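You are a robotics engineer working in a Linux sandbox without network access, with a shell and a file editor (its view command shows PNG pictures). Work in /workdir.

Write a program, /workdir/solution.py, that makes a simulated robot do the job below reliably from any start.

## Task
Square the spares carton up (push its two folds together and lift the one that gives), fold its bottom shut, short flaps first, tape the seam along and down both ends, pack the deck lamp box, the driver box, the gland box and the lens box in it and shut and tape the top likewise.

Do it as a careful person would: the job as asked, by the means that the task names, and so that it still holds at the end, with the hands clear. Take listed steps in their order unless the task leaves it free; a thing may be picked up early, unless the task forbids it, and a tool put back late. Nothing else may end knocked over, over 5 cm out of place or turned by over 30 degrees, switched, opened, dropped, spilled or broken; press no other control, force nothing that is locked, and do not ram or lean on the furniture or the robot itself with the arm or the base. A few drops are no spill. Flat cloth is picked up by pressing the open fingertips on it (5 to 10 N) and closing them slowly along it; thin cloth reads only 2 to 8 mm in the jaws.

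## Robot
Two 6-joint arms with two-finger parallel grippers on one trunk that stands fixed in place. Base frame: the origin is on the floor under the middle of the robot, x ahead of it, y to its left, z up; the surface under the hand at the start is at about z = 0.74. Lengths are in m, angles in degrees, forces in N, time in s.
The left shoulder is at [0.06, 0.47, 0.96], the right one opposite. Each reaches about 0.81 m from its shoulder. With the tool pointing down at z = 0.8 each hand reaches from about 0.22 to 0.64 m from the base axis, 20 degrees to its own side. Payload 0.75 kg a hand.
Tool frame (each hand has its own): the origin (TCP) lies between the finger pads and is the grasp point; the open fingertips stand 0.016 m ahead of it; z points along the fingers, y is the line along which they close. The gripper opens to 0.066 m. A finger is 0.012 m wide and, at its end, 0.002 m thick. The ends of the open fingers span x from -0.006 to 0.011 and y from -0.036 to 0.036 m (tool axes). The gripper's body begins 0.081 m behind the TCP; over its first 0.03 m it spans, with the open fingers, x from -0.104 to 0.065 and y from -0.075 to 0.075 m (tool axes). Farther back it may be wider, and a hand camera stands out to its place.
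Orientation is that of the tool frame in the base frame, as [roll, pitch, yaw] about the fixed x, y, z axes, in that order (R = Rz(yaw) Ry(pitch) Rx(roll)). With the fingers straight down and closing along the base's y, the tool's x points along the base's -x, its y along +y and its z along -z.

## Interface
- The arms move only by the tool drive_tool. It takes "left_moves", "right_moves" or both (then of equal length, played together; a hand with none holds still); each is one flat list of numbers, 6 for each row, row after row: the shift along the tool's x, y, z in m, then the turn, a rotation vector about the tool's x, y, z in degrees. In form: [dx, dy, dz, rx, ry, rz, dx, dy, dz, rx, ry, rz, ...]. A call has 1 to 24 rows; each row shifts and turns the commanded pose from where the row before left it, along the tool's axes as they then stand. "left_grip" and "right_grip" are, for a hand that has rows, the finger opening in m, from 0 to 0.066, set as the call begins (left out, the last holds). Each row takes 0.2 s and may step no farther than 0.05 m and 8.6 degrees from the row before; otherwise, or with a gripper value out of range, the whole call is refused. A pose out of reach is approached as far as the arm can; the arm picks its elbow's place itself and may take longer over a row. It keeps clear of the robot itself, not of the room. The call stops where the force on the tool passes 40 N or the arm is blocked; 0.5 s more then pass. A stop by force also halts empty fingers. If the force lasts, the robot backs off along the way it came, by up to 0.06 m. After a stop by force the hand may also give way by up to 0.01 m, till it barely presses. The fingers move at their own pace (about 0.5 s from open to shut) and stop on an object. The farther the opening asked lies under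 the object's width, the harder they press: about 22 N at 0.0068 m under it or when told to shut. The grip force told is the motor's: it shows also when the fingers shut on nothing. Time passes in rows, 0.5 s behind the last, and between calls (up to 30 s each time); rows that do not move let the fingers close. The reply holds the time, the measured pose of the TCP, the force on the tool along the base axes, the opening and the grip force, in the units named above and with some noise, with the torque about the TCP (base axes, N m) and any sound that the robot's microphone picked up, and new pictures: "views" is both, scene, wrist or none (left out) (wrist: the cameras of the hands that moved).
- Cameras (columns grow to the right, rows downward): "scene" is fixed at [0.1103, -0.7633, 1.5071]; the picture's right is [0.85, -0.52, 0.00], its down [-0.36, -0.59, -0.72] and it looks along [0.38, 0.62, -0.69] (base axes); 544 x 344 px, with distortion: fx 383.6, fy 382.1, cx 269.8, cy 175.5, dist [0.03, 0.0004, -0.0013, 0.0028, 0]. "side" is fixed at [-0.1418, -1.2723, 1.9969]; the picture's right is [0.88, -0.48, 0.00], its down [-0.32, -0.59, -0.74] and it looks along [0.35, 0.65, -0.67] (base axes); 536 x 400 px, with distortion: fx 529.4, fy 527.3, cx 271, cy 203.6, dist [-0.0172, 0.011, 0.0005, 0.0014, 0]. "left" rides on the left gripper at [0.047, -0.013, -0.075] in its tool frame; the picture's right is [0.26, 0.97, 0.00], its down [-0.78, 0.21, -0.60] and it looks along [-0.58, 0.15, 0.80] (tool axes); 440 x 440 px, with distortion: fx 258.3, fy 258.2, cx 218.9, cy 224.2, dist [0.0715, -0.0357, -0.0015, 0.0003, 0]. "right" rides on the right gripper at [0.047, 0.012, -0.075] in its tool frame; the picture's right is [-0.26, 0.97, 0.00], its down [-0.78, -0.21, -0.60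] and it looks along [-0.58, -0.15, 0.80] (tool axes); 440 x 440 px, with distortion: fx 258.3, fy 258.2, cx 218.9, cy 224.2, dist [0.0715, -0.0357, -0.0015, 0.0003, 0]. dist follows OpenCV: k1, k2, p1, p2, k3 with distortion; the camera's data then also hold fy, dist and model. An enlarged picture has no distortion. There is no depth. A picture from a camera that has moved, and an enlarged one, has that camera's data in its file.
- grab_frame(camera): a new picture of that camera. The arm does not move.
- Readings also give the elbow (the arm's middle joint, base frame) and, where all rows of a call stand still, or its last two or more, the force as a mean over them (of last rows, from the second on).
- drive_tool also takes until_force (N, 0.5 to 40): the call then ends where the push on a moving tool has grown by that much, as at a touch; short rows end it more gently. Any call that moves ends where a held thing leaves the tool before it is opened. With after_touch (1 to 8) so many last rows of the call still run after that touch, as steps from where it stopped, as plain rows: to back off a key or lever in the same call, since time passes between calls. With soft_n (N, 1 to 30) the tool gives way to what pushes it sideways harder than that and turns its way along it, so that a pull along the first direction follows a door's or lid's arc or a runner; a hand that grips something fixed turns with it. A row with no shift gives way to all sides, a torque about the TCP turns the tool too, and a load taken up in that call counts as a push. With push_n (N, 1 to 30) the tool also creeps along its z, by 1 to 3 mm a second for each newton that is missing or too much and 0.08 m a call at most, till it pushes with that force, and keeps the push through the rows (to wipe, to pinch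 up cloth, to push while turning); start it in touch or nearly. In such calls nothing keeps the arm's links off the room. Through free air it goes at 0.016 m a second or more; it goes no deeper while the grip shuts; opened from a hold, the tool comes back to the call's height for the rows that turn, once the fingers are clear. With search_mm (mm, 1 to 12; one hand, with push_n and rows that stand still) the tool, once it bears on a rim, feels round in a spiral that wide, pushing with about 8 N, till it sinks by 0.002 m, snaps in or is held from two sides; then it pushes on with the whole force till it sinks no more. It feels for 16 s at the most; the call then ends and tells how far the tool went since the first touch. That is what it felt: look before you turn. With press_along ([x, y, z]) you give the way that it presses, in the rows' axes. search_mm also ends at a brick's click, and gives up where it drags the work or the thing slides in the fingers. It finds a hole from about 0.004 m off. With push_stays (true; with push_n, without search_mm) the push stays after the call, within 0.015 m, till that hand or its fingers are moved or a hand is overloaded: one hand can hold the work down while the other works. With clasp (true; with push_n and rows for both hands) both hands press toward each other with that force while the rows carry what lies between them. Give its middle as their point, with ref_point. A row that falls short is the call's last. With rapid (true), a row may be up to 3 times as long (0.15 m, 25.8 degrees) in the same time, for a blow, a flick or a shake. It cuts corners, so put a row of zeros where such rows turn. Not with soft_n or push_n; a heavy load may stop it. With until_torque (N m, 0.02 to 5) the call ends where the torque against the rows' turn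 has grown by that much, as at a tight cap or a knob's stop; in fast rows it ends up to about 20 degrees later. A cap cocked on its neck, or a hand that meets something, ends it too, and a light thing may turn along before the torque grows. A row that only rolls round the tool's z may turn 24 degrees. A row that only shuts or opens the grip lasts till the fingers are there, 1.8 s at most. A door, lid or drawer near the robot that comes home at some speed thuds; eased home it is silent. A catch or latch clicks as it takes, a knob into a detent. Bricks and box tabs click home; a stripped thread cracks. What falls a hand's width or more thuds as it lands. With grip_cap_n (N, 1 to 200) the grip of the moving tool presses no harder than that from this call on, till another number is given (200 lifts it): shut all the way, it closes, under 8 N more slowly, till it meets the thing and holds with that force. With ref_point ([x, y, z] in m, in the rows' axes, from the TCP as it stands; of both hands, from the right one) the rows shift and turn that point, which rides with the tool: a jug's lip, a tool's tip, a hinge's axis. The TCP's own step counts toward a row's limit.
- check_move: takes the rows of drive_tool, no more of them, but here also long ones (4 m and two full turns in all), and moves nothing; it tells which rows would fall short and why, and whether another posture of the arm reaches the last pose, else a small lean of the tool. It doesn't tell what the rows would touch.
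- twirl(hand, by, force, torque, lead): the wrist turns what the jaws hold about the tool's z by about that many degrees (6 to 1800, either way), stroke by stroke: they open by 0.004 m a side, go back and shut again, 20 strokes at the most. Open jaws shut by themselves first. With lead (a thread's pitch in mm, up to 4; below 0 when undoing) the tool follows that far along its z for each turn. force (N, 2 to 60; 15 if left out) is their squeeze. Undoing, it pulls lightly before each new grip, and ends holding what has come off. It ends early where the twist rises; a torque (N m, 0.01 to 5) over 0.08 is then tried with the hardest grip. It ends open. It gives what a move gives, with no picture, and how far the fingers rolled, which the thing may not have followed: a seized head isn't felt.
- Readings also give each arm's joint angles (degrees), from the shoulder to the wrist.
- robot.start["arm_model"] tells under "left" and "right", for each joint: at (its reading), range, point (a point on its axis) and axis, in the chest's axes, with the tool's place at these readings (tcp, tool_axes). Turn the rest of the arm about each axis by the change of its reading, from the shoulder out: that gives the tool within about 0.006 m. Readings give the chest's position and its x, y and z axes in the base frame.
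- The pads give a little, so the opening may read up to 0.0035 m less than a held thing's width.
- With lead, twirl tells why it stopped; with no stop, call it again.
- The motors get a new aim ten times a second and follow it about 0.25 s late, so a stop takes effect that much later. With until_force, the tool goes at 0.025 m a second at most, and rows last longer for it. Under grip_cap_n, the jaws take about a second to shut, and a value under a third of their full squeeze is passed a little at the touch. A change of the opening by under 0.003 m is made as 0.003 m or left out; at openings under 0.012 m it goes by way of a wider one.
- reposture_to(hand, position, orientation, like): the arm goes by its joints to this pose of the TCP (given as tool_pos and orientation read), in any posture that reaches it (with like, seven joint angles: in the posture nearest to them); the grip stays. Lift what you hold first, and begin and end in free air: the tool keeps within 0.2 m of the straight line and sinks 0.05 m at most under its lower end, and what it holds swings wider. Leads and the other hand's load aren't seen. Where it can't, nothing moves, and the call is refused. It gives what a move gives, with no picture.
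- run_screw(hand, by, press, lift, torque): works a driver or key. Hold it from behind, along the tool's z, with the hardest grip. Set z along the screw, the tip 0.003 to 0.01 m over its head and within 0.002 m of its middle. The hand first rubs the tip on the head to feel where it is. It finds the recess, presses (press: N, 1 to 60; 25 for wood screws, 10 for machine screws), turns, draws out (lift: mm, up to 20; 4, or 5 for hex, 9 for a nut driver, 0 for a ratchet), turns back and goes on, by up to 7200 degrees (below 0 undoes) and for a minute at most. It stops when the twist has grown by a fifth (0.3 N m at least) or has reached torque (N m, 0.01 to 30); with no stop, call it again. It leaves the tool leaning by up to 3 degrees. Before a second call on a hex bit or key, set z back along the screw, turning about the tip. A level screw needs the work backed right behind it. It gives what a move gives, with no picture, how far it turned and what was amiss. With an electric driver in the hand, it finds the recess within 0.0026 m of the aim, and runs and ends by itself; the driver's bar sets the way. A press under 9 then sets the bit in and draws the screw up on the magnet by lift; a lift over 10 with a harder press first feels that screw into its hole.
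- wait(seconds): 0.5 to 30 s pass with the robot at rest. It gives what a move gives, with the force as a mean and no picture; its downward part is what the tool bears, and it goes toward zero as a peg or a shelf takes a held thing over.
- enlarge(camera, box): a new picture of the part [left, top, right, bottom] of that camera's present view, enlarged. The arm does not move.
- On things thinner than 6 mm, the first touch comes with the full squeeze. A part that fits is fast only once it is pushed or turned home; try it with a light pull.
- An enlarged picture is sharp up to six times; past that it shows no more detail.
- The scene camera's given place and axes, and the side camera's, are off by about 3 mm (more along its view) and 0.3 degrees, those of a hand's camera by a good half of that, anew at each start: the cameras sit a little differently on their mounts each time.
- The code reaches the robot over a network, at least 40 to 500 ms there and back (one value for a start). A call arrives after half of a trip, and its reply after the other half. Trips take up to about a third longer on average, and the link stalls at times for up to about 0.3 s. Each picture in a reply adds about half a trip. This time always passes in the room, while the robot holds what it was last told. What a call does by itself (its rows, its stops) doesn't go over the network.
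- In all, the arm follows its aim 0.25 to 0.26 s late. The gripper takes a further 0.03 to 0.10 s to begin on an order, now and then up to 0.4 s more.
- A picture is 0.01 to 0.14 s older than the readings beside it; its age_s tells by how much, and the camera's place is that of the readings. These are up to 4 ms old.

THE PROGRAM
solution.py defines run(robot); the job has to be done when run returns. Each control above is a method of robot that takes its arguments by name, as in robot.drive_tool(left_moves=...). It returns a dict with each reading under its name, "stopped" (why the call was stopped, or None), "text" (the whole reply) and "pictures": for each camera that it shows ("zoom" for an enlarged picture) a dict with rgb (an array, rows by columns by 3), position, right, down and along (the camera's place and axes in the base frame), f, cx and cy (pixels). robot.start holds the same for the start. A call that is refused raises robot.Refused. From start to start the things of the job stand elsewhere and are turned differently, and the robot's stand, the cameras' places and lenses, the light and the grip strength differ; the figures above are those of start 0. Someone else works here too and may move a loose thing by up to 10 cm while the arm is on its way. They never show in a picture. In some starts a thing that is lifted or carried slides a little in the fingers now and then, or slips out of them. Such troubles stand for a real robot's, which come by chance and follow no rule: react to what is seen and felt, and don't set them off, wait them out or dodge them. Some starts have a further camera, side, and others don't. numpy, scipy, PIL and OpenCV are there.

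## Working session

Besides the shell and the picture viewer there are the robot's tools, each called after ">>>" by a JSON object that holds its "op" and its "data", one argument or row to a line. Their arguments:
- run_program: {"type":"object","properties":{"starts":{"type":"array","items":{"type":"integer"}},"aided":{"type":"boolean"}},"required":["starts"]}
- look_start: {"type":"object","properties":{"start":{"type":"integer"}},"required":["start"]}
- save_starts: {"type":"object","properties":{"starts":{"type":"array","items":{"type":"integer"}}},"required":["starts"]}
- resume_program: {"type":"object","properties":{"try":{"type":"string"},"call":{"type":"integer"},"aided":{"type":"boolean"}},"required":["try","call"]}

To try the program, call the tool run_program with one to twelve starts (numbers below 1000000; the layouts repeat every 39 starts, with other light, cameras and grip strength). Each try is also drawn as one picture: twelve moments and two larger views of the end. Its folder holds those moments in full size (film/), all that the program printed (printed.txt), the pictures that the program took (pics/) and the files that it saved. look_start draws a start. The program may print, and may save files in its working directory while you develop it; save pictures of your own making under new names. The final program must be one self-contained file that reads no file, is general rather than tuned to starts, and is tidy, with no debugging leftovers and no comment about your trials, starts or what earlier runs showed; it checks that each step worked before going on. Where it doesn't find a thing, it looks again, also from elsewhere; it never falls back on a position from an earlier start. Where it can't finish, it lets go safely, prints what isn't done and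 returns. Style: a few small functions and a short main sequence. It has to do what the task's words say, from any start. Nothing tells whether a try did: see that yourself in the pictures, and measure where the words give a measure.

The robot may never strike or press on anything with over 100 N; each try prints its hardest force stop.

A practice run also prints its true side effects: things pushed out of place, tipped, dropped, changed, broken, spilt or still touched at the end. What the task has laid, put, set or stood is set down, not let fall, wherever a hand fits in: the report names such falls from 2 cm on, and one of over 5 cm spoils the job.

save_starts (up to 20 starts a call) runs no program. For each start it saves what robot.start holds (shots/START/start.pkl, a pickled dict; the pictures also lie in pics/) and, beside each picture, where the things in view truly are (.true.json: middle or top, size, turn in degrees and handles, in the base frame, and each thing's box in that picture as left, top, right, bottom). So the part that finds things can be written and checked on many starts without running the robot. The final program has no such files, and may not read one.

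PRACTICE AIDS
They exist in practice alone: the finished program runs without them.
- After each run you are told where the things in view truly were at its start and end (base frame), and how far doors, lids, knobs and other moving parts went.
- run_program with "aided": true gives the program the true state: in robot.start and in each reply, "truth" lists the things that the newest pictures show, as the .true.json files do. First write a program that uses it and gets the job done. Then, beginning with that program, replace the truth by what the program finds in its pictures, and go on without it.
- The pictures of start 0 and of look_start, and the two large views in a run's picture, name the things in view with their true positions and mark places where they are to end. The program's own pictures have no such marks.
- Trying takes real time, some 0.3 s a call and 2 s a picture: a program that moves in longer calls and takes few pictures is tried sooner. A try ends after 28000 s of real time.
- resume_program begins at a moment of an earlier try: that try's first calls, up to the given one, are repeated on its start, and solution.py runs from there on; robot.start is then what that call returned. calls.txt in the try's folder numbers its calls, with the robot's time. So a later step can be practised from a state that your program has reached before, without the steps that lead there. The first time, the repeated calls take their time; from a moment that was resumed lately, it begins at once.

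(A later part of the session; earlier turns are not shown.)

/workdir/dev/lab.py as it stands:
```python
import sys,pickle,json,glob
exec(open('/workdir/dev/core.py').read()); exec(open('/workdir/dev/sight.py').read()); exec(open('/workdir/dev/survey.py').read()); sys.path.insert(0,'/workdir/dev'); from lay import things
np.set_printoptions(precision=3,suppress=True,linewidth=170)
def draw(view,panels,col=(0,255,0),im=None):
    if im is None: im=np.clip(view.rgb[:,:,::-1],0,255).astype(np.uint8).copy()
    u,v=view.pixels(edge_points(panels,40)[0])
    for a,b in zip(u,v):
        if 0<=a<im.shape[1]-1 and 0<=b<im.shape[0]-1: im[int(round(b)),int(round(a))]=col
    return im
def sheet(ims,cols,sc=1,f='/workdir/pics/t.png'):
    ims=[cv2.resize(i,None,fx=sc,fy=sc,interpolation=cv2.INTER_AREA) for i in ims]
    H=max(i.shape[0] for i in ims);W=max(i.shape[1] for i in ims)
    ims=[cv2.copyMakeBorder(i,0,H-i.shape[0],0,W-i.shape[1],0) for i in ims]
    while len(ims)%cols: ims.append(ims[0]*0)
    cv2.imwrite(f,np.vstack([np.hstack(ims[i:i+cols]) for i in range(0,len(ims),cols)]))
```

```bash
cd /workdir/dev; cat job.py main.py aid.py dbg.py
```

```text
# ----------------------------------------------------------------- the job

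def clear_hands(rig):
    """Draw the hands back and up, and put what they still hold back where it was taken from."""
    for hand in HANDS:
        with suppress(Failed):
            if not rig.holds(hand):
                rig.release(hand, min(rig.width(hand) + 0.012, OPEN))
    for hand in HANDS:
        point, axes = rig.at(hand)
        with suppress(Failed):
            if point[2] < 1.05:
                back = (point - 0.03 * axes[:, 2], axes)
                rig.move(**{hand: [back, up(back, 0.15)]}, step=0.02)
    if rig.holds("left"):
        set_box_down(rig, rig.arms["left"].taken_from)
    if rig.holds("right"):
        return_gun(rig)


def tried(rig, step, *arguments):
    """What the step gives; None, and the hands clear, if it broke off."""
    try:
        return step(rig, *arguments)
    except Failed as trouble:
        print(f"Broke off: {trouble}.")
        clear_hands(rig)
        return None


def park_boxes(rig, places):
    """Clear the table's middle; the boxes are looked for anew after any trouble, and at the end."""
    for _ in range(10):
        boxes = find_boxes(rig, BOXES)
        waiting = [name for name in boxes if boxes[name][1] < PARKING_Y - 0.035]
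        if not waiting:
            return
        for name in sorted(waiting, key=lambda name: (box_grasp(name, boxes[name]) is None, -boxes[name][1])):
            boxes[name] = tried(rig, park, name, boxes, places)
            if boxes[name] is None:
                break
    raise Failed("the boxes couldn't be put aside")


def open_up(rig, flat, place):
    for _ in range(7):
        flat = see_flat(rig, flat)
        if not flat.near(place, (0.012, 0.025, 6)):
            tried(rig, drag_flat, flat, place)
            flat = Carton(LYING, *place)
            continue
        tried(rig, square_up, flat)
        carton = see_carton(rig, *[Carton(LYING, *flat.place, shear) for shear in (0, -40, -70, -86)])
        if abs(carton.shear) < 12:
            return carton
    raise Failed("the carton couldn't be squared up")


def turn_over(rig, carton, *places):
    """Give the carton a quarter turn for each place."""
    first = carton.stance
    for _ in range(len(places) + 3):
        place = places[carton.stance - first]
        tried(rig, tumble, carton, place)
        carton = see_carton(rig, Carton(carton.stance + 1, *place), carton)
        if carton.stance == first + len(places):
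            return carton
    raise Failed("the carton couldn't be turned over")


def bring(rig, carton, place):
    for _ in range(4):
        tried(rig, slide, carton, place)
        carton = see_carton(rig, Carton(carton.stance, *place), carton)
        if carton.near(place, (0.012, 0.02, 3)):
            return carton
    raise Failed("the carton couldn't be slid into place")


def fold_shut(rig, carton):
    for _ in range(3):
        tried(rig, fold_short_flaps, carton)
        carton = see_carton(rig, carton.folded(85, 0), carton.folded(40, 0))
        if min(carton.flaps[:2]) > 65 and tried(rig, fold_long_flaps, carton):
            carton = see_carton(rig, carton.folded(85, 45))
            if min(carton.flaps[2:]) > 28:
                return carton
        carton = see_carton(rig, carton.folded(85, 0), carton.folded(85, 30), carton.folded(30, 0))
    raise Failed("the flaps couldn't be folded shut")


def tape(rig, carton):
    home = None
    for _ in range(4):
        home = tried(rig, take_gun, home) or home
        if rig.holds("right"):
            tried(rig, lay_tape, carton)
            carton = see_carton(rig, carton.folded(88, 90), carton.folded(85, 45))
            if is_taped(carton):
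                return carton
    raise Failed("the seam couldn't be taped")


def pack_boxes(rig, carton, places):
    rig.travel(right=[HOME["right"]])
    missing = list(BOXES)
    for _ in range(3):
        for name in missing:
            for _ in range(5):
                boxes = find_boxes(rig, [name], carton)
                if name in boxes and packing_grasp(name, boxes[name]) is None:
                    tried(rig, park, name, find_boxes(rig, missing[missing.index(name):], carton) | boxes, places)
                elif name not in boxes or tried(rig, pack, name, boxes[name], carton):
                    break
        inside = boxes_inside(rig, carton)
        missing, carton = [name for name in BOXES if name not in inside], see_carton(rig, carton)
        if not missing:
            return carton
    raise Failed(f"the {' and the '.join(missing)} couldn't be packed")


PARTS = ("squaring the carton up", "shutting its bottom", "taping its bottom", "packing the boxes",
         "shutting its top", "taping its top")


def job(rig):
    """The whole job; yields after each of its parts."""
    flat = Carton(LYING, *calibrate(rig) + (0, 0, 90))
    places = Places(find_table_edge(rig))
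    park_boxes(rig, places)
    yield (carton := open_up(rig, flat, places.squaring))
    carton = turn_over(rig, carton, places.bottom_up)
    yield (carton := fold_shut(rig, bring(rig, carton, places.taping)))
    yield (carton := tape(rig, carton))
    carton = turn_over(rig, carton, places.on_side, places.upright)
    yield (carton := pack_boxes(rig, bring(rig, carton, places.packing), places))
    yield (carton := fold_shut(rig, bring(rig, carton, places.taping)))
    yield tape(rig, carton)


def run(robot):
    rig, done = Rig(robot), 0
    try:
        for done, _ in enumerate(job(rig), 1):
            print(f"Done: {PARTS[done - 1]}.")
    except (Failed, robot.Refused) as trouble:
        print(f"Gave up: {trouble}. Not done: {', '.join(PARTS[done:])}.")
        with suppress(Failed, robot.Refused):
            clear_hands(rig)
def true_carton(b,stance):
    l,r=vec(*b.T['left wall']['centre']),vec(*b.T['right wall']['centre'])
    return Carton(stance,*(l+r)[:2]/2,azimuth(l-r))
def gun_truth(b,G0):
    t=b.T['red tape gun']; c=vec(*t['centre']); hp=vec(*t['handles'][0])
    mk=lambda w: G0@spin(Y*w[1])@spin(vec(w[0],0,w[2]))
    def res(w):
        G=mk(w)
        return np.r_[(c+G@vec(-0.0935,-0.017,0)-hp)/0.0007,(np.degrees(np.arccos(np.clip(G[2,2],-1,1)))-t['tilt'])/0.4,wrap(azimuth(G[:,0])-t['yaw'])*np.hypot(*G[:2,0])/0.4,w/(1.5,60,3)]
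    return c,mk(least_squares(res,np.ones(3)).x)
Q=[0]; RIG=[None]
def wrapf(name):
    def deco(g):
        f=globals()[name]
        globals()[name]=lambda *a,**k:g(f,*a,**k)
    return deco
def safe(f):
    try: return f()
    except Exception as e: return ''
@wrapf('best_fit')
def _(f,*a,**k):
    r=f(*a,**k); Q[0]=r[1]; return r
@wrapf('spot_box')
def _(f,n,v,*a):
    p=f(n,v,*a); b=RIG[0]; t=b.T.get(n)
    log('  box#%d'%b.n,n[:4],'hover' if a else '',*(('NONE',t and t['centre']) if p is None else (mm(p[:2]),'%.0f'%p[2],'q%.2f'%Q[0],safe(lambda:'err %s %.0f t%d'%(mm(p[:2]-t['centre'][:2]),wrap(p[2]-t['yaw']-(90 if n=='gland box' else 0),90 if 'lamp' in n else 180),t['tilt'])))))
    return p
@wrapf('spot_gun')
def _(f,v,*a):
    p=f(v,*a); b=RIG[0]; t=b.T.get('red tape gun')
    log('  gun#%d'%b.n,'hover' if a else '',*(('NONE q%.2f'%Q[0],t and t['centre']) if p is None else (mm(p[:2]),'%.0f'%p[2],'q%.2f'%Q[0],safe(lambda:'err %s %.0f'%(mm(p[:2]-t['centre'][:2]),wrap(p[2]-t['yaw']))))))
    if p is None and a and t and LENIENT: return vec(*t['centre'][:2],t['yaw'])
    return p
def tell_grip(g): z=g[1][:,2]; return '%s el%.0f'%(mm(g[0]),np.degrees(np.arctan2(-z[2],z[0])))
@wrapf('see_held_gun')
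def _(f,b,c):
    try: g=f(b,c)
    except Failed:
        if not LENIENT: raise
        g=None
    if 'red tape gun' not in b.T: log('  held#%d'%b.n,tell_grip(g),'q%.2f'%Q[0]); return g
    p,R=b.at('right'); cc,G=gun_truth(b,R@GUN_GRASP[1].T); t=(G.T@(p-cc),G.T@R); rol=lambda g:R@g[1].T@(ROLLER-g[0])
    log('  held#%d'%b.n,g and tell_grip(g),'q%.2f'%Q[0],'true',tell_grip(t),g and mm(np.array([c.along,c.across,Z])@(rol(g)-rol(t))),'w%.1f'%(b.width('right')*1e3))
    return t if LENIENT and (g is None or norm(rol(g)-rol(t))>0.015) else g
@wrapf('see_flat')
def _(f,b,c):
    c=f(b,c); t=b.T.get('spares carton')
    log('  flat#%d'%b.n,mm(c.place[:2]),'%.1f'%c.az,'q%.2f'%Q[0],safe(lambda:'err %s %.1f'%(mm(c.place[:2]-t['centre'][:2]),wrap(c.az-t['yaw']-180)))); return c
@wrapf('see_carton')
def _(f,b,*e):
    c=f(b,*e); t=safe(lambda:true_carton(b,c.stance))
    log('  carton#%d'%b.n,c.stance,mm(c.place[:2]),'%.1f'%c.az,np.round(c.flaps if c.stance%2 else c.shear).astype(int),'q%.2f'%Q[0],t and 'err %s %.1f'%(mm(c.place[:2]-t.place[:2]),c.az-t.az),state(dict(truth=b.T.values())).split(' c[')[0]); return c
@wrapf('is_taped')
def _(f,c):
    r=f(c); log('  taped',r,np.round(c.shares,2)); return r
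@wrapf('tried')
def _(f,b,step,*a):
    log(' >#%d t%.0f'%(b.n,b.reading['t']),step.__name__,*[x for x in a if isinstance(x,str)]); return f(b,step,*a)
@wrapf('clear_hands')
def _(f,b): log('  CLEAR',sys.exc_info()[1]); return f(b)
@wrapf('tape_second_end')
def _(f,b,r):
    f(b,r); log('  ends',b.heard[-40:])
_nudge=Roller.nudge
def _n2(s,along=0.0,height=0.0):
    r=_nudge(s,along,height); NUD.append('%.0f/%.0f%s%s'%(s.row[0]*1e3,s.row[1]*1e3,'r' if r else '',' w%.1f'%(s.rig.width('right')*1e3) if s.rig.width('right')>0.0223 else '')); return r
Roller.nudge=_n2; NUD=[]
@wrapf('return_gun')
def _(f,b): log('  nudges',', '.join(NUD)); NUD.clear(); return f(b)
LENIENT=False
def cur(b): return Carton(*b.mem['c'])
def keep(b,c): b.mem['c']=(c.stance,*c.place,c.shear,*c.flaps)
def s_cal(b):
    p=calibrate(b); t=b.T.get('spares carton'); keep(b,Carton(LYING,*p+(0,0,90)))
    log('  flat',mm(p[:2]),safe(lambda:'err %s %.1f'%(mm(p[:2]-t['centre'][:2]),p[2]-t['yaw']-90)))
def PL(b): return Places(b.mem['edge'])
def s_park(b): b.mem['edge']=find_table_edge(b); log('  edge %.3f'%b.mem['edge']); park_boxes(b,PL(b))
def stage(f,*a):
    def s(b): keep(b,f(b,cur(b),*[getattr(PL(b),n) if n else PL(b) for n in a]))
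    s.__name__=f.__name__; return s
@wrapf('boxes_inside')
def _(f,b,c):
    r=f(b,c); log('  inside#%d'%b.n,len(r),np.round(list(b.shares.values()),3)); return r
def s_packed(b):
    c=true_carton(b,UPRIGHT)
    for m in BOXES:
        d=vec(*b.T[m]['centre'])-c.at(0,0,0); log('   ',m[:4],mm((d@c.along,d@c.across,d[2])),round(wrap(b.T[m]['yaw']-c.az,90)),b.T[m]['tilt'])
ALL=[s_cal,s_park,stage(open_up,'squaring'),stage(turn_over,'bottom_up'),stage(bring,'taping'),stage(fold_shut),stage(tape),
     stage(turn_over,'on_side','upright'),stage(bring,'packing'),stage(pack_boxes,''),lambda b:safe(lambda:s_packed(b)),stage(bring,'taping'),stage(fold_shut),stage(tape)]


# ---- DEV
import glob, json, pickle, copy, os, sys, traceback
np.set_printoptions(precision=3,suppress=True,linewidth=170)
_log=open('log.txt','w')
def log(*a):
    _log.write(' '.join(str(x) for x in a)+'\n'); _log.flush()
def truth(r):
    return {t['name'].replace('spares carton ',''):t for t in r.get('truth',[])}
def state(r):
    T=truth(r); o=[]
    for k,v in sorted(T.items()):
        if 'now' in v and abs(v['now'])>2 and k!='back wall' and not (k=='left wall' and 'right wall' in T): o.append('%s %.0f'%(''.join(w[0] for w in k.split()),v['now']))
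    c=T.get('spares carton')
    return '| '+' '.join(o)+(' c%s y%d t%d'%(str(c['centre']).replace(' ',''),c['yaw'],c['tilt']) if c else '')
def mm(v): return str(np.round(np.array(v)*1e3).astype(int).tolist()).replace(' ','')
class Dev(Rig):
    quiet=True; tag=''
    def __init__(s,robot):
        super().__init__(robot); s.hist=[]; s.T={}; s.mem={}; s.n=0; s.used=[]
        r=s.reading
        if r['t']>0:
            best=None
            for f in sorted(glob.glob('../*/hist.pkl'))[::-1][:60]:
                for e in pickle.load(open(f,'rb')):
                    d=abs(e['t']-r['t'])*0.01+sum(np.abs(np.array(r[h+'_tool_pos'])-e[h]).sum() for h in HANDS)
                    if best is None or d<=best[0]+1e-9 and (f==best[2] or d<best[0]-1e-9): best=(d,e,f)
            e=best[1]; log('resumed %.4f'%best[0],best[2],'call',e['n']); s.mem=e['mem']; s.T=e['T']; s.n=e['n']
            for h in HANDS: s.arms[h].__dict__.update(e['arms'][h])
        s.note()
    def note(s):
        r=s.reading; s.T.update(truth(r))
        s.hist.append(copy.deepcopy(dict(t=r['t'],n=s.n,left=r['left_tool_pos'],right=r['right_tool_pos'],used=s.used,q={h:np.delete(r[h+'_joint angles'],2) for h in HANDS},F={h:r[h+'_ft_force']+r[h+'_ft_torque'] for h in HANDS},arms={h:s.arms[h].__dict__ for h in HANDS},mem=s.mem,T=s.T)))
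    def flush(s): pickle.dump(s.hist,open('hist.pkl','wb'))
    def call(s,name,**k):
        try: r=super().call(name,**k)
        except s.robot.Refused as e: 'no way' in str(e) or log('   ! refused',str(e)[:160]); raise
        s.n+=1; s.T.update(truth(r))
        for l in r['text'].split('\n'):
            if 'reach' in l or 'sound' in l or 'hear' in l and l.replace('rip','').replace('snap','').strip(' ,')!='heard:': log('   ! #%d'%s.n,l[:150])
        if name=='wait': s.note()
        return r
    def tell(s,hands,what=''):
        r=s.reading; s.used=list(hands); s.note()
        if not s.quiet or r['stopped']: log('#%d%s'%(s.n,what),*['%s%s e%s F%s%s'%(h[0].upper(),mm(s.at(h)[0]),mm(s.at(h)[0]-s.goal(h)[0]),mm(s.force(h)/1e3),'' if s.width(h)>0.065 else ' w%.0f'%(s.width(h)*1e3)) for h in hands],(r['stopped'] or '')[:170],state(r))
    def move(s,**k):
        for h in HANDS:
            if h in k:
                m=leeway(h,[s.goal(h)]+(k[h] if isinstance(k[h],list) else [k[h]]),s.arms[h].q)
                if m<2: log('   ! leeway',h,m)
        try: super().move(**k)
        finally: s.tell([h for h in HANDS if h in k])
    def swing(s,hand,q):
        try: super().swing(hand,q)
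        finally:
            if s.hist[-1]['n']!=s.n: s.tell([hand],' jump')
        d=joints_in(s.reading,hand)+s.arms[hand].errors[:6]-q
        if np.abs(d).max()>5: log('   ! swing off',d.round())
    def look(s,camera):
        r=s.robot.grab_frame(camera=camera); s.T.update(truth(r)); s.n+=1
        v=View(r['pictures'][camera]); q=None
        if camera in HANDS: q=joints_in(s.reading,camera); v.mount(camera,q); v.correct(s.arms[camera].errors)
        pickle.dump(dict(cam=camera,pic=r['pictures'][camera],q=q,errors=None if q is None else s.arms[camera].errors,T=s.T,n=s.n,mem=s.mem,tag=s.tag,hands={h:s.at(h) for h in HANDS}),open('look%03d.pkl'%s.n,'wb'))
        return v
    def sv(s,n,r,c='zoom'):
        p=r['pictures'][c]
        cv2.imwrite(n+'.png', p['rgb'][:,:,::-1])
        json.dump({k:(v.tolist() if hasattr(v,'tolist') else v) for k,v in p.items() if k!='rgb'},open(n+'.json','w'))
    def snap(s,n,cam):
        r=s.robot.grab_frame(camera=cam); s.n+=1; s.sv(n,r,cam); s.T.update(truth(r)); return r
    def zoom(s,n,cam,P,half=0.2):
        c=s.mem.get(cam) if cam in ('scene','side') else None
        if c is None:
            c=s.robot.grab_frame(camera=cam)['pictures'][cam]; s.n+=1
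            if cam in ('scene','side'): s.mem[cam]={**c,'rgb':np.zeros(c['rgb'].shape[:2]+(0,))}
        d=np.array(P,float)-c['position']; z=d@c['along']
        u,v=c['cx']+c['f']*(d@c['right'])/z, c['cy']+c['f']*(d@c['down'])/z
        H,W=c['rgb'].shape[:2]; half=min(half*c['f']/norm(d),W/2); hh=half*H/W
        u=min(max(u,half),W-half); v=min(max(v,hh),H-hh)
        r=s.robot.enlarge(camera=cam,box=[int(u-half),int(v-hh),int(u+half),int(v+hh)]); s.n+=1; s.sv(n,r); s.T.update(truth(r)); return r
def stages(robot,*fs):
    b=RIG[0]=Dev(robot)
    try:
        for f in fs:
            b.tag=f.__name__; log('==',f.__name__,'after call',b.n,'t',b.reading['t']); f(b); b.note(); b.flush()
    except Exception: log(*[l.strip()[:110] for l in traceback.format_exc().split('\n') if l[:4]!='    '][2:])
    b.flush()
```

```bash
cd /workdir; ls; ls -d tries/* 2>/dev/null | tail -12; cat dev/l.sh; cat /tmp/h.py; cat dev/looks.py; cat dev/chk.py | head -120
```

```text
__pycache__
dev
pics
runs
shots
solution.py
start0
#!/bin/bash
# l.sh run start [from-pattern]
f=/workdir/runs/$1_start$2/log.txt; sed -n "/${3:-==}/,\$p" $f | grep -v "heard: rip" | awk '/box#/{ if ($0 ~ /NONE/ || $0 !~ /q0\.[89]|q1\./ || $0 ~ /err \[-?[0-9][0-9][0-9]?,-?[0-9][0-9]/) print; next} {print}' | sed 's/File "solution.py", line [0-9]*, in //g; s/(the readings are.*one//; s/the commanded pose is now the measured one//' | cut -c1-230
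import sys,pickle,numpy as np
exec(open('/workdir/dev/lab.py').read())
H=pickle.load(open('/workdir/runs/'+sys.argv[1]+'/hist.pkl','rb'))
a,b=int(sys.argv[2]),int(sys.argv[3]); I=lambda v,s=1:str(np.round(np.array(v)*s).astype(int).tolist()).replace(' ','')
last=None
for e in H:
    if a<=e['n']<=b and e['n']!=last:
        last=e['n']; o=[]
        for h in e['used']:
            A=e['arms'][h]; p=corrected(h,e['q'][h],A['errors'],(np.array(e[h]),np.eye(3)))[0]
            o.append('%s%s e%s F%s'%(h[0].upper(),I(p,1e3),I(p-A['goal'][0],1e3),I(e['F'][h][:3])))
        for n in sys.argv[4:]:
            for k,t in e['T'].items():
                if k.startswith(n): o.append('%s%s%s'%(''.join(w[0] for w in k.split()),I(t['centre'],1e3),' %.0f'%t['now'] if 'now' in t else ' y%d t%d'%(t['yaw'],t['tilt'])))
        print(e['n'],'%.0f'%e['t'],*o)
import sys,pickle,glob,cv2,numpy as np
exec(open('/workdir/dev/lab.py').read().replace("import sys,pickle,json,glob","import json"))
d=sys.argv[1]; d=sorted(glob.glob('/workdir/runs/*'))[-1] if d=='-' else '/workdir/runs/'+d
fs=sorted(glob.glob(d+'/look*.pkl'))
if len(sys.argv)==2: print([(f[-7:-4],pickle.load(open(f,'rb'))['cam'][0]) for f in fs]); sys.exit()
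sheet([pickle.load(open(d+'/look%03d.pkl'%int(n),'rb'))['pic']['rgb'][:,:,::-1].copy() for n in sys.argv[4:]],int(sys.argv[2]),float(sys.argv[3]))
import sys
for f in ('core','sight','survey','things','find','steps','job','body'): exec(open('/workdir/dev/%s.py'%f).read())
sys.path.insert(0,'/workdir/dev'); from lay import things
from scipy.spatial import cKDTree
np.set_printoptions(precision=3,suppress=True,linewidth=170)
class R0:
    class Refused(Exception): pass
_HP={}
def hp(w):
    w=round(w,3)
    if w not in _HP: _HP[w]=hand_points(w,0.012)
    return _HP[w]
def ring(c,r,h):
    return np.array([[c[0]+r*cos(a),c[1]+r*sin(a),z] for a in range(0,360,20) for z in (-h,0,h)])
GUNP=np.vstack([ring((0.034,0.0095),0.053,0.027),ring((0.1415,-0.05),0.011,0.027),box_points((-0.1535,-0.024,-0.029,-0.007,-0.017,0.017),0.015),box_points((0.08,0.14,-0.05,-0.02,-0.027,0.027),0.015)])
def capsule(a,b,r):
    d=unit(b-a); e=unit(np.cross(d,vec(0.3,0.2,0.9))); f=np.cross(d,e)
    return np.array([a+(b-a)*s+r*(e*cos(k)+f*sin(k)) for s in np.linspace(0,1,14) for k in range(0,360,45)])
def boxdist(P,c,R,half):
    d=np.abs((P-c)@R)-half
    return (np.linalg.norm(np.maximum(d,0),axis=1)+np.minimum(d.max(1),0)).min()
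class Fake(Rig):
    def __init__(s):
        s.robot=R0; s.arms={}; s.w={h:OPEN for h in HANDS}; s.S=[]; s.gun=None; s.t=0; s.obs={}; s.k=0; s.notes=[]
        for h in HANDS:
            a=Arm.__new__(Arm); a.hand=h; a.load=NO_LOAD; a.taken_from=None; a.errors=np.zeros(12); a.way=np.zeros(6); a.sure=True
            a.q=best_posture(h,[HOME[h]])[1]; a.sent=a.command(HOME[h],a.q); s.arms[h]=a
        s.heard='rip'; s.reading={'stopped':None,'text':'','right_gripper_force':27}
    def at(s,h): return s.goal(h)
    def force(s,h): return np.zeros(3)
    def width(s,h): return s.w[h]
    def rec(s,q=None):
        qq={h:s.arms[h].q.copy() for h in HANDS}; qq.update(q or {})
        s.S.append((qq,dict(s.w),s.gun if s.arms['right'].load[0] else None,s.k))
    def rows_to(s,c): s.rec(); return super().rows_to(c)
    def move(s,**k):
        s.k+=1; s.w.update(k.get('grips') or {}); return super().move(**k)
    def follow(s,limit=0,**p): return s.move(step=0.012,turn=4,**p)
    def call(s,name,**k):
        if name=='drive_tool': s.t+=0.8+0.2*max(len(v) for n,v in k.items() if 'moves' in n)/6
        if name=='wait': s.t+=k['seconds']
        if name=='reposture_to':
            h=k['hand']; q=np.delete(k['like'],2); q0=s.arms[h].q; s.k+=1; s.t+=3; s.notes.append('jump %s k%d %s'%(h[0],s.k,(q-q0).round()))
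            for x in np.linspace(q0,q,int(np.abs(q-q0).max()/6)+2): s.rec({h:x})
        return s.reading
    def report(s,tag,obs={},show=True,lim=0.02):
        res={}
        def put(n,v,k):
            if n not in res or v<res[n][0]: res[n]=(v,k)
        for q,w,gun,k in s.S:
            PP={}
            for h in HANDS:
                e,wr,p,_,_,R=chain(h,q[h]); H=hp(w[h]); body=H[:,2]<-0.03
                parts={h[0].upper()+'tip':H[~body]@R.T+p,h[0].upper()+'hand':H[body]@R.T+p,h[0].upper()+'arm':np.vstack([capsule(e,wr,0.04),capsule((e+SHOULDER[h])/2,e,0.04)])}
                if h=='right' and gun is not None: parts['gun']=((GUNP-gun[0])@gun[1])@R.T+p
                PP[h]=parts
                put(h[0]+' joint',min((q[h]-JOINT_LOW).min(),(JOINT_HIGH-q[h]).min())/1000,k); put(h[0]+' reach',REACH-norm(wr-SHOULDER[h]),k)
                for n,pts in parts.items():
                    put(n+'-table',pts[:,2].min()-TABLE,k)
                    put(n+'-platform',boxdist(pts,vec(-0.12,0,0.79),np.eye(3),vec(0.3,0.65,0.04)),k)
                    for on,bs in obs.items():
                        for b in bs: put(n+'-'+on,boxdist(pts,*b),k)
            for ln,lp in PP['left'].items():
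                tr=cKDTree(lp)
                for rn,rp in PP['right'].items(): put(ln+'/'+rn,tr.query(rp)[0].min(),k)
        o=['%s %.0f@%d'%(n,v*1e3,k) for n,(v,k) in res.items() if v<lim]
        if show: print('%-10s t%.0f'%(tag,s.t),'; '.join(o),*s.notes)
        s.S=[]; s.k=0; s.t=0; s.notes=[]; return res
def leaflet(x=0.465,y=-0.242,yaw=-7.3):
    R=spin(Z*yaw)@spin(Y*30); return [(vec(x,y,TABLE)+R@vec(0.02,0,0.15),R,vec(0.02,0.21,0.15))]
def static(b,h,poses,gun=None):
    m,q=best_posture(h,poses)
    if m==-360: return False
    b.gun=gun; b.arms['right'].load=(0.43,np.zeros(3)) if gun else NO_LOAD
    for p in poses: q=nearest_posture(h,p,q); b.rec({h:q})
    return m
def solid(c,h,half_w=0.077,w0=0): return [(c.at(0,w0,h/2),np.column_stack([c.along,-c.across,Z]),vec(0.113,half_w,h/2))]
def shell(c,lo,hi,ends=True):
    R=np.column_stack([c.along,-c.across,Z]); m=(lo+hi)/2; hh=(hi-lo)/2
    return [(c.at(0,s*0.086,m),R,vec(0.113,0.012,hh)) for s in (1,-1)]+[(c.at(s*0.122,0,m),R,vec(0.012,0.076,hh)) for s in (1,-1) if ends]
PARKED=[(vec(0.4,0.285,0.761),np.eye(3),vec(0.15,0.044,0.021))]
HELD=[(vec(-0.048,-0.018,-0.008),aim(0,105,180))]
def see_held_gun(rig,c):
    rig.travel(left=[nearest_viewing_pose('left',rig.at("right")[0]-0.04*Z,c.az+180,35,0.45)]); rig.gun=HELD[0]; return rig.gun
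def close_in(rig,hand,place,spot,grasp_at,lift):
    g=grasp_at(place)
    if g is None: raise Failed('no grasp')
    rig.travel(**{hand:[hover(g),up(g,0.05),g,up(g,lift)]}); rig.move(**{hand:[up(g,0.05),g]},step=0.025,grips={hand:OPEN}); return g
def take_box(rig,name,place,grasp_at,lift):
    g=close_in(rig,'left',place,None,partial(grasp_at,name),lift); rig.w['left']=BOXES[name][1]; rig.move(left=up(g,lift)); return g
def take_gun(rig,place):
    g=close_in(rig,'right',place,None,on_gun,0.15); rig.w['right']=0.022; rig.gun=GUN_GRASP; rig.arms['right'].taken_from=g; rig.arms['right'].load=(0.43,np.zeros(3)); rig.move(right=lifted(g))
def watch(b,c): b.travel(**{h:[nearest_viewing_pose(h,c.at(0,0,0.1),58*MIRROR[h],50,0.43)] for h in HANDS}); b.w={h:OPEN for h in HANDS}
def log(*a): pass
Roller.height=lambda s:max(s.row[1],0.011) if abs(s.row[0])<0.11 and abs(s.row[2])<20 else s.row[1]
_go=Roller.go
def _go2(s,*r,**k):
    if s.row[0]>0.105 and s.row[2]>70 and s.row[1]<0:
        s.rig.gun=(s.rig.gun[0],spin(Z*15)@HELD[0][1]); s.rig.w['right']=0.022+(0.005 if s.row[0]<0.095 else 0)
    _go(s,*r,**k); return s.row[0]>-0.118
Roller.go=_go2
_hf=hold_flaps
def hold_flaps(r,c):
    try: _hf(r,c)
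    except Failed: pass
```

```bash
cd /workdir; dev/l.sh 074 26 open_up | cut -c1-200 | head -70; echo ------; dev/l.sh 074 0 open_up | cut -c1-200 | head -70
```

```text
== open_up after call 77 t 147.7
  flat#88 [298,-208] 92.5 q0.78 err [25,-1] -2.5
 >#88 t163 drag_flat
#91 R[305,-263,768] e[0,0,0] F[4,4,4] stopped in row 4 (right hand): the force on the tool passed its limit at 40 N  |  c[0.28,-0.199,0.742] y-86 t0
  CLEAR a move was cut short (stopped in row 4 (right hand): the force on the tool passed its limit at 40 N )
   ! leeway left -360
  flat#98 [284,-199] 93.1 q0.84 err [6,2] -0.9
 >#98 t180 drag_flat
  flat#105 [332,-30] 89.2 q1.00 err [6,1] -0.8
 >#105 t192 square_up
#108 L[334,108,760] e[0,0,0] F[-1,1,1] R[323,-296,765] e[0,0,0] F[-2,2,7] stopped in row 3 (right hand): the force on the tool passed its limit at 44 N  |  c[0.326,-0.031,0.742] y-90 t0
  CLEAR a move was cut short (stopped in row 3 (right hand): the force on the tool passed its limit at 44 N )
   ! #112 right hand out of reach, approached as far as the arm can: row 1 (row 1: the arm would meet the robot's body; short by 0.013 m and 1.0 degrees)
  carton#116 0 [332,-27] 89.3 -87 q0.82 err [24,164] 4.6 | 
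  flat#119 [331,-31] 89.2 q1.00 err [5,0] -0.8
 >#119 t216 square_up
  carton#132 0 [340,-25] 88.7 -2 q0.92 err [9,3] -0.5 | rw 88
== turn_over after call 132 t 251.0
 >#132 t251 tumble
  carton#145 1 [342,-48] 88.0 [10  3 -1 -1] q0.89 err [7,-2] -0.5 | rw 89
== bring after call 145 t 284.1
 >#145 t284 slide
  carton#154 1 [313,-125] 112.0 [6 3 0 0] q0.89 err [7,-1] -0.3 | rw 90
== fold_shut after call 154 t 301.1
 >#154 t301 fold_short_flaps
  carton#164 1 [314,-125] 112.2 [85 85 -2 -1] q0.87 err [7,0] -0.2 | lbf 87 rbf 84 rw 90
 >#164 t326 fold_long_flaps
  carton#184 1 [337,-113] 112.7 [82 85 46 36] q0.86 err [5,0] -0.7 | bbf 48 fbf 34 lbf 87 rbf 87 rw 90
== tape after call 184 t 360.0
 >#184 t360 take_gun
  gun#186  [414,-575] 8 q0.84 err [7,0] -0
  gun#188 hover [409,-573] 8 q0.73 err [2,2] -0
 >#192 t386 lay_tape
  held#198 [-43,-18,-9] el99 q0.60 true [-43,-16,-9] el100 [-3,1,-3] w21.9
#220 L[347,-71,973] e[0,0,0] F[2,-4,0] w3 stopped in row 6 (left hand): the held thing left the tool;  | bbf 7 fbf 33 lbf 87 rbf 85 rw 90 c[0.201,-0.113,0.877] y-78 t92
  CLEAR a move was cut short (stopped in row 6 (left hand): the held thing left the tool; )
  nudges -127/-46, -124/-46, -121/-46, -118/-46, -115/-46, -112/-46, -109/-46, -106/-46, -103/-46, -100/-46, -104/7 w22.6, -104/-3 w22.9, -104/-17 w22.9, -104/-32 w22.9
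   ! swing off [-1.  0. -1.  5.  1. -6.]
  carton#237 1 [301,-38] 81.0 [85 85 22 32] q0.86 err [6,1] -0.8 | bbf 24 fbf 33 lbf 87 rbf 84 rw 89
  taped False [0.71 1.   0.  ]
 >#237 t474 take_gun
  gun#239  [433,-573] 6 q0.87 err [8,1] -1
  gun#241 hover [426,-572] 7 q0.64 err [1,2] -0
 >#246 t502 lay_tape
  held#252 [-74,-18,-7] el94 q0.41 true [-41,-19,-10] el97 [20,14,-28] w21.9
#255 L[323,-22,993] e[0,0,0] F[-1,2,5] stopped in row 10 (left hand): the force on the tool passed its limit at 40 N  | bbf 24 btf 10 fbf 38 lbf 86 rbf 87 rw 91 c[0.234,-0.036,0.867] y-98 t91
  CLEAR a move was cut short (stopped in row 10 (left hand): the force on the tool passed its limit at 40 N )
  nudges 
  carton#271 1 [318,-31] 77.1 [85 85 22 35] q0.85 err [8,0] -0.2 | bbf 24 fbf 34 lbf 87 rbf 85 rw 89
  taped False [0.95 0.   0.  ]
 >#271 t557 take_gun
  gun#273  [419,-575] 6 q0.86 err [7,1] 0
  gun#275 hover [414,-574] 6 q0.73 err [2,2] 0
 >#280 t586 lay_tape
  held#286 [-44,-18,-8] el94 q0.43 true [-40,-19,-10] el97 [1,9,-4] w21.9
#289 L[342,-15,994] e[0,0,0] F[-2,3,5] stopped in row 11 (left hand): the force on the tool passed its limit at 40 N  | bbf 25 btf 12 fbf 39 lbf 86 rbf 87 rw 91 c[0.252,-0.023,0.868] y-102 t91
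  CLEAR a move was cut short (stopped in row 11 (left hand): the force on the tool passed its limit at 40 N )
  nudges 
  carton#305 1 [333,-27] 75.7 [85 85 22 36] q0.85 err [8,1] -0.4 | bbf 24 btf 2 fbf 35 lbf 87 rbf 85 rw 89
  taped False [0.95 0.   0.  ]
 >#305 t641 take_gun
  gun#307  [420,-576] 7 q0.87 err [7,1] -0
  gun#309 hover [415,-575] 7 q0.69 err [2,2] -0
 >#313 t668 lay_tape
  held#319 [-73,-18,-7] el96 q0.47 true [-40,-19,-10] el99 [22,11,-26] w21.9
#322 L[357,-11,993] e[0,0,0] F[-4,4,4] stopped in row 9 (left hand): the force on the tool passed its limit at 40 N  | bbf 26 btf 14 fbf 40 lbf 86 rbf 87 rw 91 c[0.267,-0.017,0.867] y-104 t91
  CLEAR a move was cut short (stopped in row 9 (left hand): the force on the tool passed its limit at 40 N )
  nudges 
   ! swing off [-1.  0. -0.  5.  0. -5.]
  carton#338 1 [353,-36] 76.1 [85 85 24 35] q0.87 err [9,0] -0.4 | bbf 25 fbf 36 lbf 86 rbf 85 rw 90
------
== open_up after call 86 t 131.6
  flat#89 [440,-241] 79.8 q0.98 err [6,-7] -0.2
 >#89 t135 drag_flat
  flat#96 [384,-33] 84.6 q1.00 err [12,-6] -0.4
 >#96 t147 drag_flat
  flat#103 [379,-31] 86.5 q1.00 err [12,-6] -0.5
 >#103 t156 square_up
  carton#116 0 [383,-25] 86.1 -3 q0.97 err [12,-2] -0.0 | rw 87
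== turn_over after call 116 t 186.4
 >#116 t186 tumble
  carton#129 1 [381,-52] 90.1 [ 8 -1 -2  0] q0.93 err [10,-7] -0.1 | rw 90
== bring after call 129 t 215.5
 >#129 t216 slide
  carton#138 1 [356,-111] 118.1 [ 5  4  0 -1] q0.89 err [12,-6] -0.6 | rw 90
== fold_shut after call 138 t 230.1
 >#138 t230 fold_short_flaps
  carton#148 1 [358,-115] 117.9 [85 85 -2 -2] q0.91 err [12,-6] -0.7 | lbf 87 rbf 84 rw 89
 >#148 t252 fold_long_flaps
  carton#168 1 [363,-110] 117.8 [85 85 45 44] q0.89 err [11,-4] -0.7 | bbf 47 fbf 44 lbf 87 rbf 87 rw 90
== tape after call 168 t 280.3
 >#168 t280 take_gun
  gun#170  [464,-644] 19 q0.89 err [4,-5] -1
  gun#172 hover NONE q0.35 [0.46, -0.639, 0.769]
 >#177 t300 lay_tape
  held#184 [-41,-18,-6] el83 q0.57 true [-43,-10,-7] el84 [-9,4,-4] w22.0
  held#189 [-72,-18,-9] el102 q0.46 true [-41,-10,-7] el97 [8,-27,-23] w22.0
  ends heard: snap, rip, rip
  nudges -127/-46, -124/-46, -121/-46, -118/-46, -115/-46, -112/-46r, -104/7, -104/-6r, -104/-12, -104/-26, -50/-40, -50/-53, -50/-66, -50/-80, 30/-97 w24.6, 30/-102 w24.9, 30/-113 w24.9, 30/-123 w24.
  carton#245 1 [310,50] 121.2 [88 85 90 90] q0.89 err [9,-4] -0.8 | bbf 90 fbf 90 lbf 90 rbf 90 rw 89
  taped False [0.76 0.   1.  ]
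 >#245 t423 take_gun
  gun#247  [477,-637] 19 q0.87 err [4,-4] -0
  gun#249 hover [476,-636] 19 q0.57 err [3,-3] -0
 >#253 t443 lay_tape
  held#260 [-45,-18,-6] el86 q0.66 true [-44,-10,-8] el87 [-7,5,-7] w22.0
   ! leeway right -360
  CLEAR a place is out of the right arm's reach
  nudges -127/-46, -124/-46, -121/-46, -118/-46, -115/-46, -112/-46r, -104/5, -104/-6
  carton#296 1 [316,47] 122.3 [88 88 90 90] q0.87 err [12,-7] -0.7 | bbf 90 fbf 90 lbf 90 rbf 90 rw 89
  taped False [1.   0.   0.12]
 >#296 t522 take_gun
  gun#298  [464,-640] 19 q0.87 err [4,-4] -1
  gun#300 hover [456,-642] 19 q0.58 err [-4,-6] -1
 >#305 t543 lay_tape
  held#312 [-49,-18,-6] el104 q0.66 true [-50,-10,-7] el104 [-8,-1,-6] w21.8
   ! leeway right -360
  CLEAR a place is out of the right arm's reach
  nudges -127/-46, -124/-46, -121/-46, -118/-46, -115/-46, -112/-46, -109/-46r, -104/6r, -104/-4
  carton#350 1 [322,48] 123.1 [88 88 90 90] q0.91 err [12,-6] -0.7 | bbf 90 fbf 90 lbf 90 rbf 90 rw 89
  taped False [1. 0. 0.]
 >#350 t624 take_gun
  gun#352  [474,-639] 19 q0.88 err [4,-5] -1
  gun#354 hover [466,-641] 19 q0.58 err [-4,-7] -1
 >#359 t644 lay_tape
  held#365 [-49,-18,-7] el100 q0.71 true [-49,-10,-8] el99 [-7,-1,-5] w21.8
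   ! leeway right -360
  CLEAR a place is out of the right arm's reach
  nudges -127/-46, -124/-46, -121/-46, -118/-46, -115/-46, -112/-46r, -104/5r, -104/-6
  carton#402 1 [326,47] 123.1 [88 88 90 90] q0.91 err [12,-5] -0.6 | bbf 90 fbf 90 lbf 90 rbf 90 rw 89
  taped False [1. 0. 0.]
s tape <run_path>.Failed: the seam couldn't be taped 
```

```bash
cd /workdir; python3 /tmp/h.py 074_start0 186 232 "red tape" | cut -c1-170; echo; python3 /tmp/h.py 074_start26 164 222 "back bottom" "front bottom" "left wall" | cut -c1-200
```

```text
186 318 R[351,-471,1394] e[-1,-1,1] F[1,-1,-7] rtg[382,-485,1374] y1 t154
187 320 R[514,-382,1072] e[0,0,-1] F[0,0,-2] rtg[492,-375,1036] y138 t80
188 321 L[346,-63,1083] e[2,2,0] F[-6,7,-4] rtg[492,-375,1035] y139 t80
190 325 L[353,-89,1033] e[0,2,4] F[3,-6,1] rtg[492,-375,1033] y138 t80
191 326 L[353,-90,986] e[1,1,3] F[1,1,3] rtg[492,-375,1033] y138 t80
192 329 L[356,-99,935] e[3,-8,37] F[1,-1,17] rtg[491,-375,1032] y138 t80
193 333 R[525,-398,897] e[-1,0,-1] F[-4,0,-1] rtg[498,-369,871] y120 t83
194 334 R[517,-382,898] e[0,0,0] F[4,0,-9] rtg[490,-353,872] y120 t84
195 335 R[516,-379,899] e[1,0,1] F[4,0,-9] rtg[489,-350,873] y120 t84
196 335 R[514,-375,898] e[0,1,1] F[5,0,-8] rtg[488,-347,872] y120 t84
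197 336 R[514,-375,898] e[1,-1,1] F[4,-2,-8] rtg[487,-346,872] y120 t84
198 337 R[513,-375,898] e[2,-4,1] F[5,-2,-8] rtg[487,-346,872] y119 t84
199 338 R[512,-375,898] e[3,-7,1] F[6,-5,-9] rtg[487,-346,872] y119 t84
201 347 R[436,-233,1122] e[0,0,0] F[-1,-2,-2] rtg[433,-247,1085] y-16 t90
202 348 R[434,-232,1108] e[-1,2,-1] F[0,0,-1] rtg[432,-246,1072] y-35 t90
203 349 R[435,-235,1103] e[-1,-1,8] F[2,-2,6] rtg[433,-249,1067] y-24 t91
204 350 R[437,-235,1090] e[1,-2,1] F[2,-1,-2] rtg[435,-251,1054] y-53 t91
205 351 R[438,-235,1076] e[2,-1,0] F[2,-2,-1] rtg[436,-251,1040] y-60 t90
206 353 R[415,-192,1073] e[4,-6,-3] F[0,-9,-4] rtg[419,-216,1039] y-46 t96
207 356 L[401,-34,948] e[-1,3,1] F[-7,6,0] rtg[411,-197,1031] y25 t97
208 358 L[404,-43,936] e[1,-6,40] F[3,-3,21] rtg[411,-197,1032] y25 t97
209 359 R[409,-184,1062] e[-2,2,0] F[1,2,-1] rtg[409,-196,1018] y25 t97
210 360 R[410,-184,1048] e[-1,2,0] F[0,1,-1] rtg[410,-196,1005] y28 t97
211 361 R[409,-184,1035] e[-1,2,-1] F[1,1,-1] rtg[409,-196,991] y28 t97
212 362 R[409,-184,1021] e[-1,2,0] F[1,2,-2] rtg[410,-196,978] y29 t97
213 364 R[383,-125,1019] e[9,-10,-2] F[1,-11,-2] rtg[386,-148,979] y-37 t97
214 365 R[381,-124,1014] e[8,-9,9] F[5,-6,8] rtg[386,-146,974] y-34 t98
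215 366 R[381,-124,1003] e[8,-9,3] F[5,-6,5] rtg[385,-147,963] y-38 t97
216 367 R[382,-126,993] e[9,-11,5] F[4,-8,4] rtg[385,-149,953] y-41 t96
217 368 R[382,-127,990] e[9,-12,11] F[3,-9,12] rtg[386,-150,950] y-39 t96
218 370 R[361,-73,990] e[20,-18,11] F[7,-18,12] rtg[364,-98,950] y-44 t96
221 384 R[256,149,990] e[-1,1,12] F[0,9,-3] rtg[269,103,1003] y-61 t75
222 385 R[258,144,989] e[-1,2,11] F[1,9,-2] rtg[271,98,1002] y-61 t75
223 386 R[261,139,990] e[-1,2,11] F[0,9,-4] rtg[274,93,1002] y-61 t75
224 386 R[265,133,989] e[0,2,11] F[0,8,-2] rtg[277,87,1002] y-61 t75
225 387 R[268,128,989] e[0,2,10] F[0,8,-3] rtg[280,82,1002] y-61 t75
226 388 R[269,123,988] e[-1,2,10] F[2,8,-2] rtg[282,77,1001] y-61 t75
227 389 R[272,117,988] e[-2,2,9] F[0,8,-2] rtg[285,71,1001] y-62 t75
229 396 R[291,40,1135] e[0,0,0] F[0,8,-5] rtg[293,10,1093] y-52 t93
230 398 R[190,-70,1237] e[1,2,-2] F[1,5,-1] rtg[198,-75,1186] y71 t96
231 400 R[480,-470,1237] e[1,0,-3] F[6,1,-3] rtg[476,-482,1187] y6 t96
232 402 R[527,-525,1176] e[1,0,-1] F[-4,2,-7] rtg[501,-505,1131] y113 t72

165 332 L[419,-71,1049] e[1,0,-2] F[-7,8,-3] R[211,-176,1053] e[2,1,1] F[1,-1,3] bbf[377,-96,955] 0 fbf[235,-154,955] 0 lw[264,-22,866] 90
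166 333 L[414,-70,978] e[1,3,-2] F[2,-2,3] R[216,-177,983] e[2,-2,1] F[1,0,2] bbf[377,-96,955] 0 fbf[235,-154,955] 0 lw[264,-22,866] 90
167 335 L[391,-82,983] e[1,1,3] F[6,-9,1] R[236,-167,982] e[-1,-1,0] F[-3,-3,-1] bbf[379,-96,955] 0 fbf[236,-153,956] 0 lw[264,-21,867] 90
168 336 L[385,-84,982] e[6,3,5] F[8,-6,2] R[246,-161,982] e[-2,-1,-1] F[-5,-4,-2] bbf[379,-95,955] 4 fbf[242,-149,955] 6 lw[266,-20,866] 88
169 337 L[378,-87,981] e[14,7,7] F[9,-5,1] R[255,-155,981] e[-5,1,0] F[-10,-6,1] bbf[376,-97,955] 10 fbf[247,-146,954] 13 lw[267,-19,866] 88
170 338 L[374,-88,980] e[19,10,8] F[13,-4,2] R[257,-156,980] e[-6,2,0] F[-10,-5,0] bbf[373,-97,954] 15 fbf[248,-146,954] 15 lw[267,-18,866] 88
171 340 L[357,-99,978] e[19,6,13] F[9,-5,4] R[270,-153,977] e[-6,1,2] F[-9,-5,4] bbf[362,-101,949] 34 fbf[256,-143,950] 30 lw[267,-18,866] 90
172 341 L[340,-105,967] e[11,1,16] F[7,-4,4] R[281,-147,967] e[-4,2,4] F[-7,-5,4] bbf[354,-104,939] 55 fbf[265,-139,944] 44 lw[269,-17,866] 90
173 342 L[338,-103,960] e[1,-2,13] F[1,-4,8] R[283,-147,968] e[0,4,6] F[1,3,6] bbf[355,-103,935] 62 fbf[268,-139,945] 43 lw[272,-16,866] 90
174 343 L[348,-98,958] e[1,0,7] F[-3,7,3] R[279,-149,962] e[0,3,3] F[2,2,3] bbf[364,-99,934] 63 fbf[272,-137,949] 33 lw[280,-12,866] 90
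175 344 L[348,-99,950] e[10,3,6] F[4,2,6] R[283,-145,954] e[-4,3,4] F[-9,-6,6] bbf[366,-100,929] 71 fbf[280,-135,945] 42 lw[284,-12,866] 90
176 345 L[342,-101,953] e[12,5,8] F[8,-4,2] R[285,-144,953] e[-6,4,4] F[-10,-6,5] bbf[367,-99,929] 71 fbf[283,-133,944] 45 lw[285,-12,866] 89
177 347 L[331,-108,937] e[8,2,8] F[3,3,7] R[293,-141,944] e[-5,6,9] F[-6,-2,14] bbf[366,-99,920] 85 fbf[291,-131,935] 62 lw[287,-11,866] 90
178 350 L[331,-108,936] e[8,2,7] F[3,0,6] R[293,-141,944] e[-5,6,9] F[-7,1,13] bbf[366,-99,920] 85 fbf[291,-131,934] 63 lw[287,-11,866] 90
179 352 L[356,-97,973] e[2,0,3] F[0,1,-4] R[274,-150,969] e[1,1,-2] F[4,3,-1] bbf[375,-96,940] 52 fbf[281,-135,949] 34 lw[287,-11,866] 90
180 354 L[382,-84,1044] e[1,2,-3] F[-5,8,-3] R[246,-160,1048] e[0,2,0] F[0,0,-3] bbf[376,-95,943] 48 fbf[280,-135,949] 34 lw[287,-11,866] 90
181 358 L[187,73,1091] e[0,-1,1] F[2,-7,3] R[186,-321,1089] e[-1,2,-1] F[3,3,3] bbf[376,-95,943] 48 fbf[280,-135,949] 34 lw[287,-11,866] 90
182 360 L[186,74,1091] e[-1,1,1] F[2,-6,2] R[185,-323,1089] e[-2,1,-1] F[2,2,1] bbf[376,-95,943] 48 fbf[280,-135,949] 34 lw[287,-11,866] 90
184 360 L[186,74,1091] e[-1,1,1] F[2,-6,2] R[185,-323,1089] e[-2,1,-1] F[2,2,1] bbf[376,-95,943] 48 fbf[280,-135,949] 34 lw[287,-11,866] 90
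185 364 R[252,-565,1049] e[1,2,0] F[-3,3,-2] bbf[376,-95,943] 48 fbf[280,-135,949] 34 lw[287,-11,866] 90
187 373 R[383,-597,874] e[0,0,2] F[-5,1,0] bbf[376,-95,943] 48 fbf[280,-135,949] 34 lw[287,-11,866] 90
189 378 R[372,-597,764] e[1,-1,2] F[2,0,2] bbf[376,-95,943] 48 fbf[280,-135,949] 34 lw[287,-11,866] 90
190 381 R[371,-597,763] e[0,-1,1] F[0,0,5] bbf[376,-95,943] 48 fbf[280,-135,949] 34 lw[287,-11,866] 90
191 384 R[371,-597,911] e[0,0,-1] F[-1,-1,-8] bbf[376,-95,943] 48 fbf[280,-135,949] 34 lw[287,-11,866] 90
192 386 R[372,-597,1061] e[1,0,-1] F[0,0,-7] bbf[376,-95,943] 48 fbf[280,-135,949] 34 lw[287,-11,866] 90
193 390 R[531,-554,1172] e[2,2,-5] F[5,0,-2] bbf[376,-95,943] 48 fbf[280,-135,949] 34 lw[287,-11,866] 90
194 392 R[390,-470,1373] e[2,0,-2] F[5,0,-2] bbf[376,-95,943] 48 fbf[280,-135,949] 34 lw[287,-11,866] 90
195 395 R[390,-470,1372] e[1,0,-2] F[5,1,-3] bbf[376,-95,943] 48 fbf[280,-135,949] 34 lw[287,-11,866] 90
196 397 R[463,-395,1073] e[0,2,0] F[0,0,-2] bbf[376,-95,943] 48 fbf[280,-135,949] 34 lw[287,-11,866] 90
197 399 L[319,-64,1081] e[-3,0,-2] F[-4,7,-3] bbf[376,-95,943] 48 fbf[280,-135,949] 34 lw[287,-11,866] 90
199 402 L[325,-94,1027] e[-3,-1,-2] F[2,-2,2] bbf[376,-95,943] 48 fbf[280,-135,949] 34 lw[287,-11,866] 90
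200 403 L[328,-95,988] e[-1,-2,4] F[1,0,4] bbf[371,-98,943] 48 fbf[276,-137,948] 36 lw[282,-14,867] 90
201 406 L[329,-99,915] e[1,-5,17] F[-1,0,12] bbf[334,-117,935] 63 fbf[245,-157,948] 36 lw[248,-33,866] 89
202 410 R[475,-413,905] e[0,0,0] F[-3,-1,0] bbf[334,-117,934] 63 fbf[245,-157,948] 36 lw[248,-33,866] 89
203 411 R[470,-398,905] e[2,-3,-1] F[3,-1,-9] bbf[334,-117,934] 63 fbf[245,-155,948] 36 lw[248,-32,866] 89
204 412 R[470,-397,905] e[3,-5,0] F[5,-3,-10] bbf[334,-117,934] 63 fbf[243,-152,948] 36 lw[247,-31,866] 87
205 413 R[469,-398,906] e[3,-8,1] F[5,-4,-8] bbf[334,-117,934] 63 fbf[243,-152,948] 36 lw[247,-31,866] 87
206 414 R[469,-398,906] e[4,-10,1] F[7,-6,-8] bbf[334,-117,934] 63 fbf[243,-152,948] 36 lw[247,-31,866] 87
207 415 R[468,-397,907] e[5,-13,2] F[7,-8,-8] bbf[334,-117,934] 63 fbf[243,-152,948] 36 lw[247,-31,866] 87
208 416 R[468,-397,907] e[5,-15,2] F[8,-9,-7] bbf[334,-117,934] 64 fbf[243,-152,948] 36 lw[247,-31,866] 87
209 417 R[467,-397,907] e[5,-18,2] F[8,-12,-8] bbf[334,-117,934] 64 fbf[243,-152,948] 36 lw[247,-31,866] 87
210 418 R[466,-397,907] e[6,-21,2] F[8,-14,-8] bbf[335,-117,934] 64 fbf[244,-152,948] 36 lw[248,-30,866] 87
211 420 R[466,-397,908] e[7,-24,3] F[8,-16,-7] bbf[335,-117,934] 64 fbf[244,-151,948] 36 lw[248,-30,866] 87
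212 421 R[465,-397,908] e[8,-26,3] F[9,-20,-8] bbf[335,-116,934] 64 fbf[244,-151,948] 36 lw[249,-29,866] 87
214 431 R[399,-238,1124] e[2,-3,0] F[-2,-8,-3] bbf[335,-116,934] 64 fbf[244,-150,948] 36 lw[249,-29,866] 87
215 433 R[397,-236,1115] e[0,-1,5] F[1,-2,3] bbf[335,-116,934] 64 fbf[244,-150,948] 36 lw[249,-29,866] 87
216 434 R[398,-236,1100] e[1,-1,0] F[2,-4,0] bbf[335,-116,934] 64 fbf[244,-150,948] 36 lw[249,-29,866] 87
217 435 R[398,-237,1086] e[1,-2,-1] F[2,-3,0] bbf[335,-116,934] 64 fbf[244,-150,948] 36 lw[249,-29,866] 87
218 436 R[399,-237,1071] e[1,-2,-1] F[2,-3,0] bbf[335,-116,934] 64 fbf[244,-150,948] 36 lw[249,-29,866] 87
219 439 R[380,-192,1068] e[4,-7,-3] F[0,-10,-2] bbf[335,-116,934] 64 fbf[244,-150,948] 36 lw[249,-29,866] 87
220 441 L[347,-71,973] e[0,0,0] F[2,-4,0] bbf[349,-85,961] 7 fbf[224,-113,959] 33 lw[252,13,881] 90
221 443 L[347,-72,971] e[-1,-1,-3] F[-4,6,0] bbf[353,-86,952] 22 fbf[236,-103,949] 32 lw[275,15,866] 89
222 446 L[347,-53,1138] e[3,-2,-4] F[-5,7,-4] bbf[358,-48,952] 24 fbf[241,-30,949] 33 lw[312,72,866] 89
```

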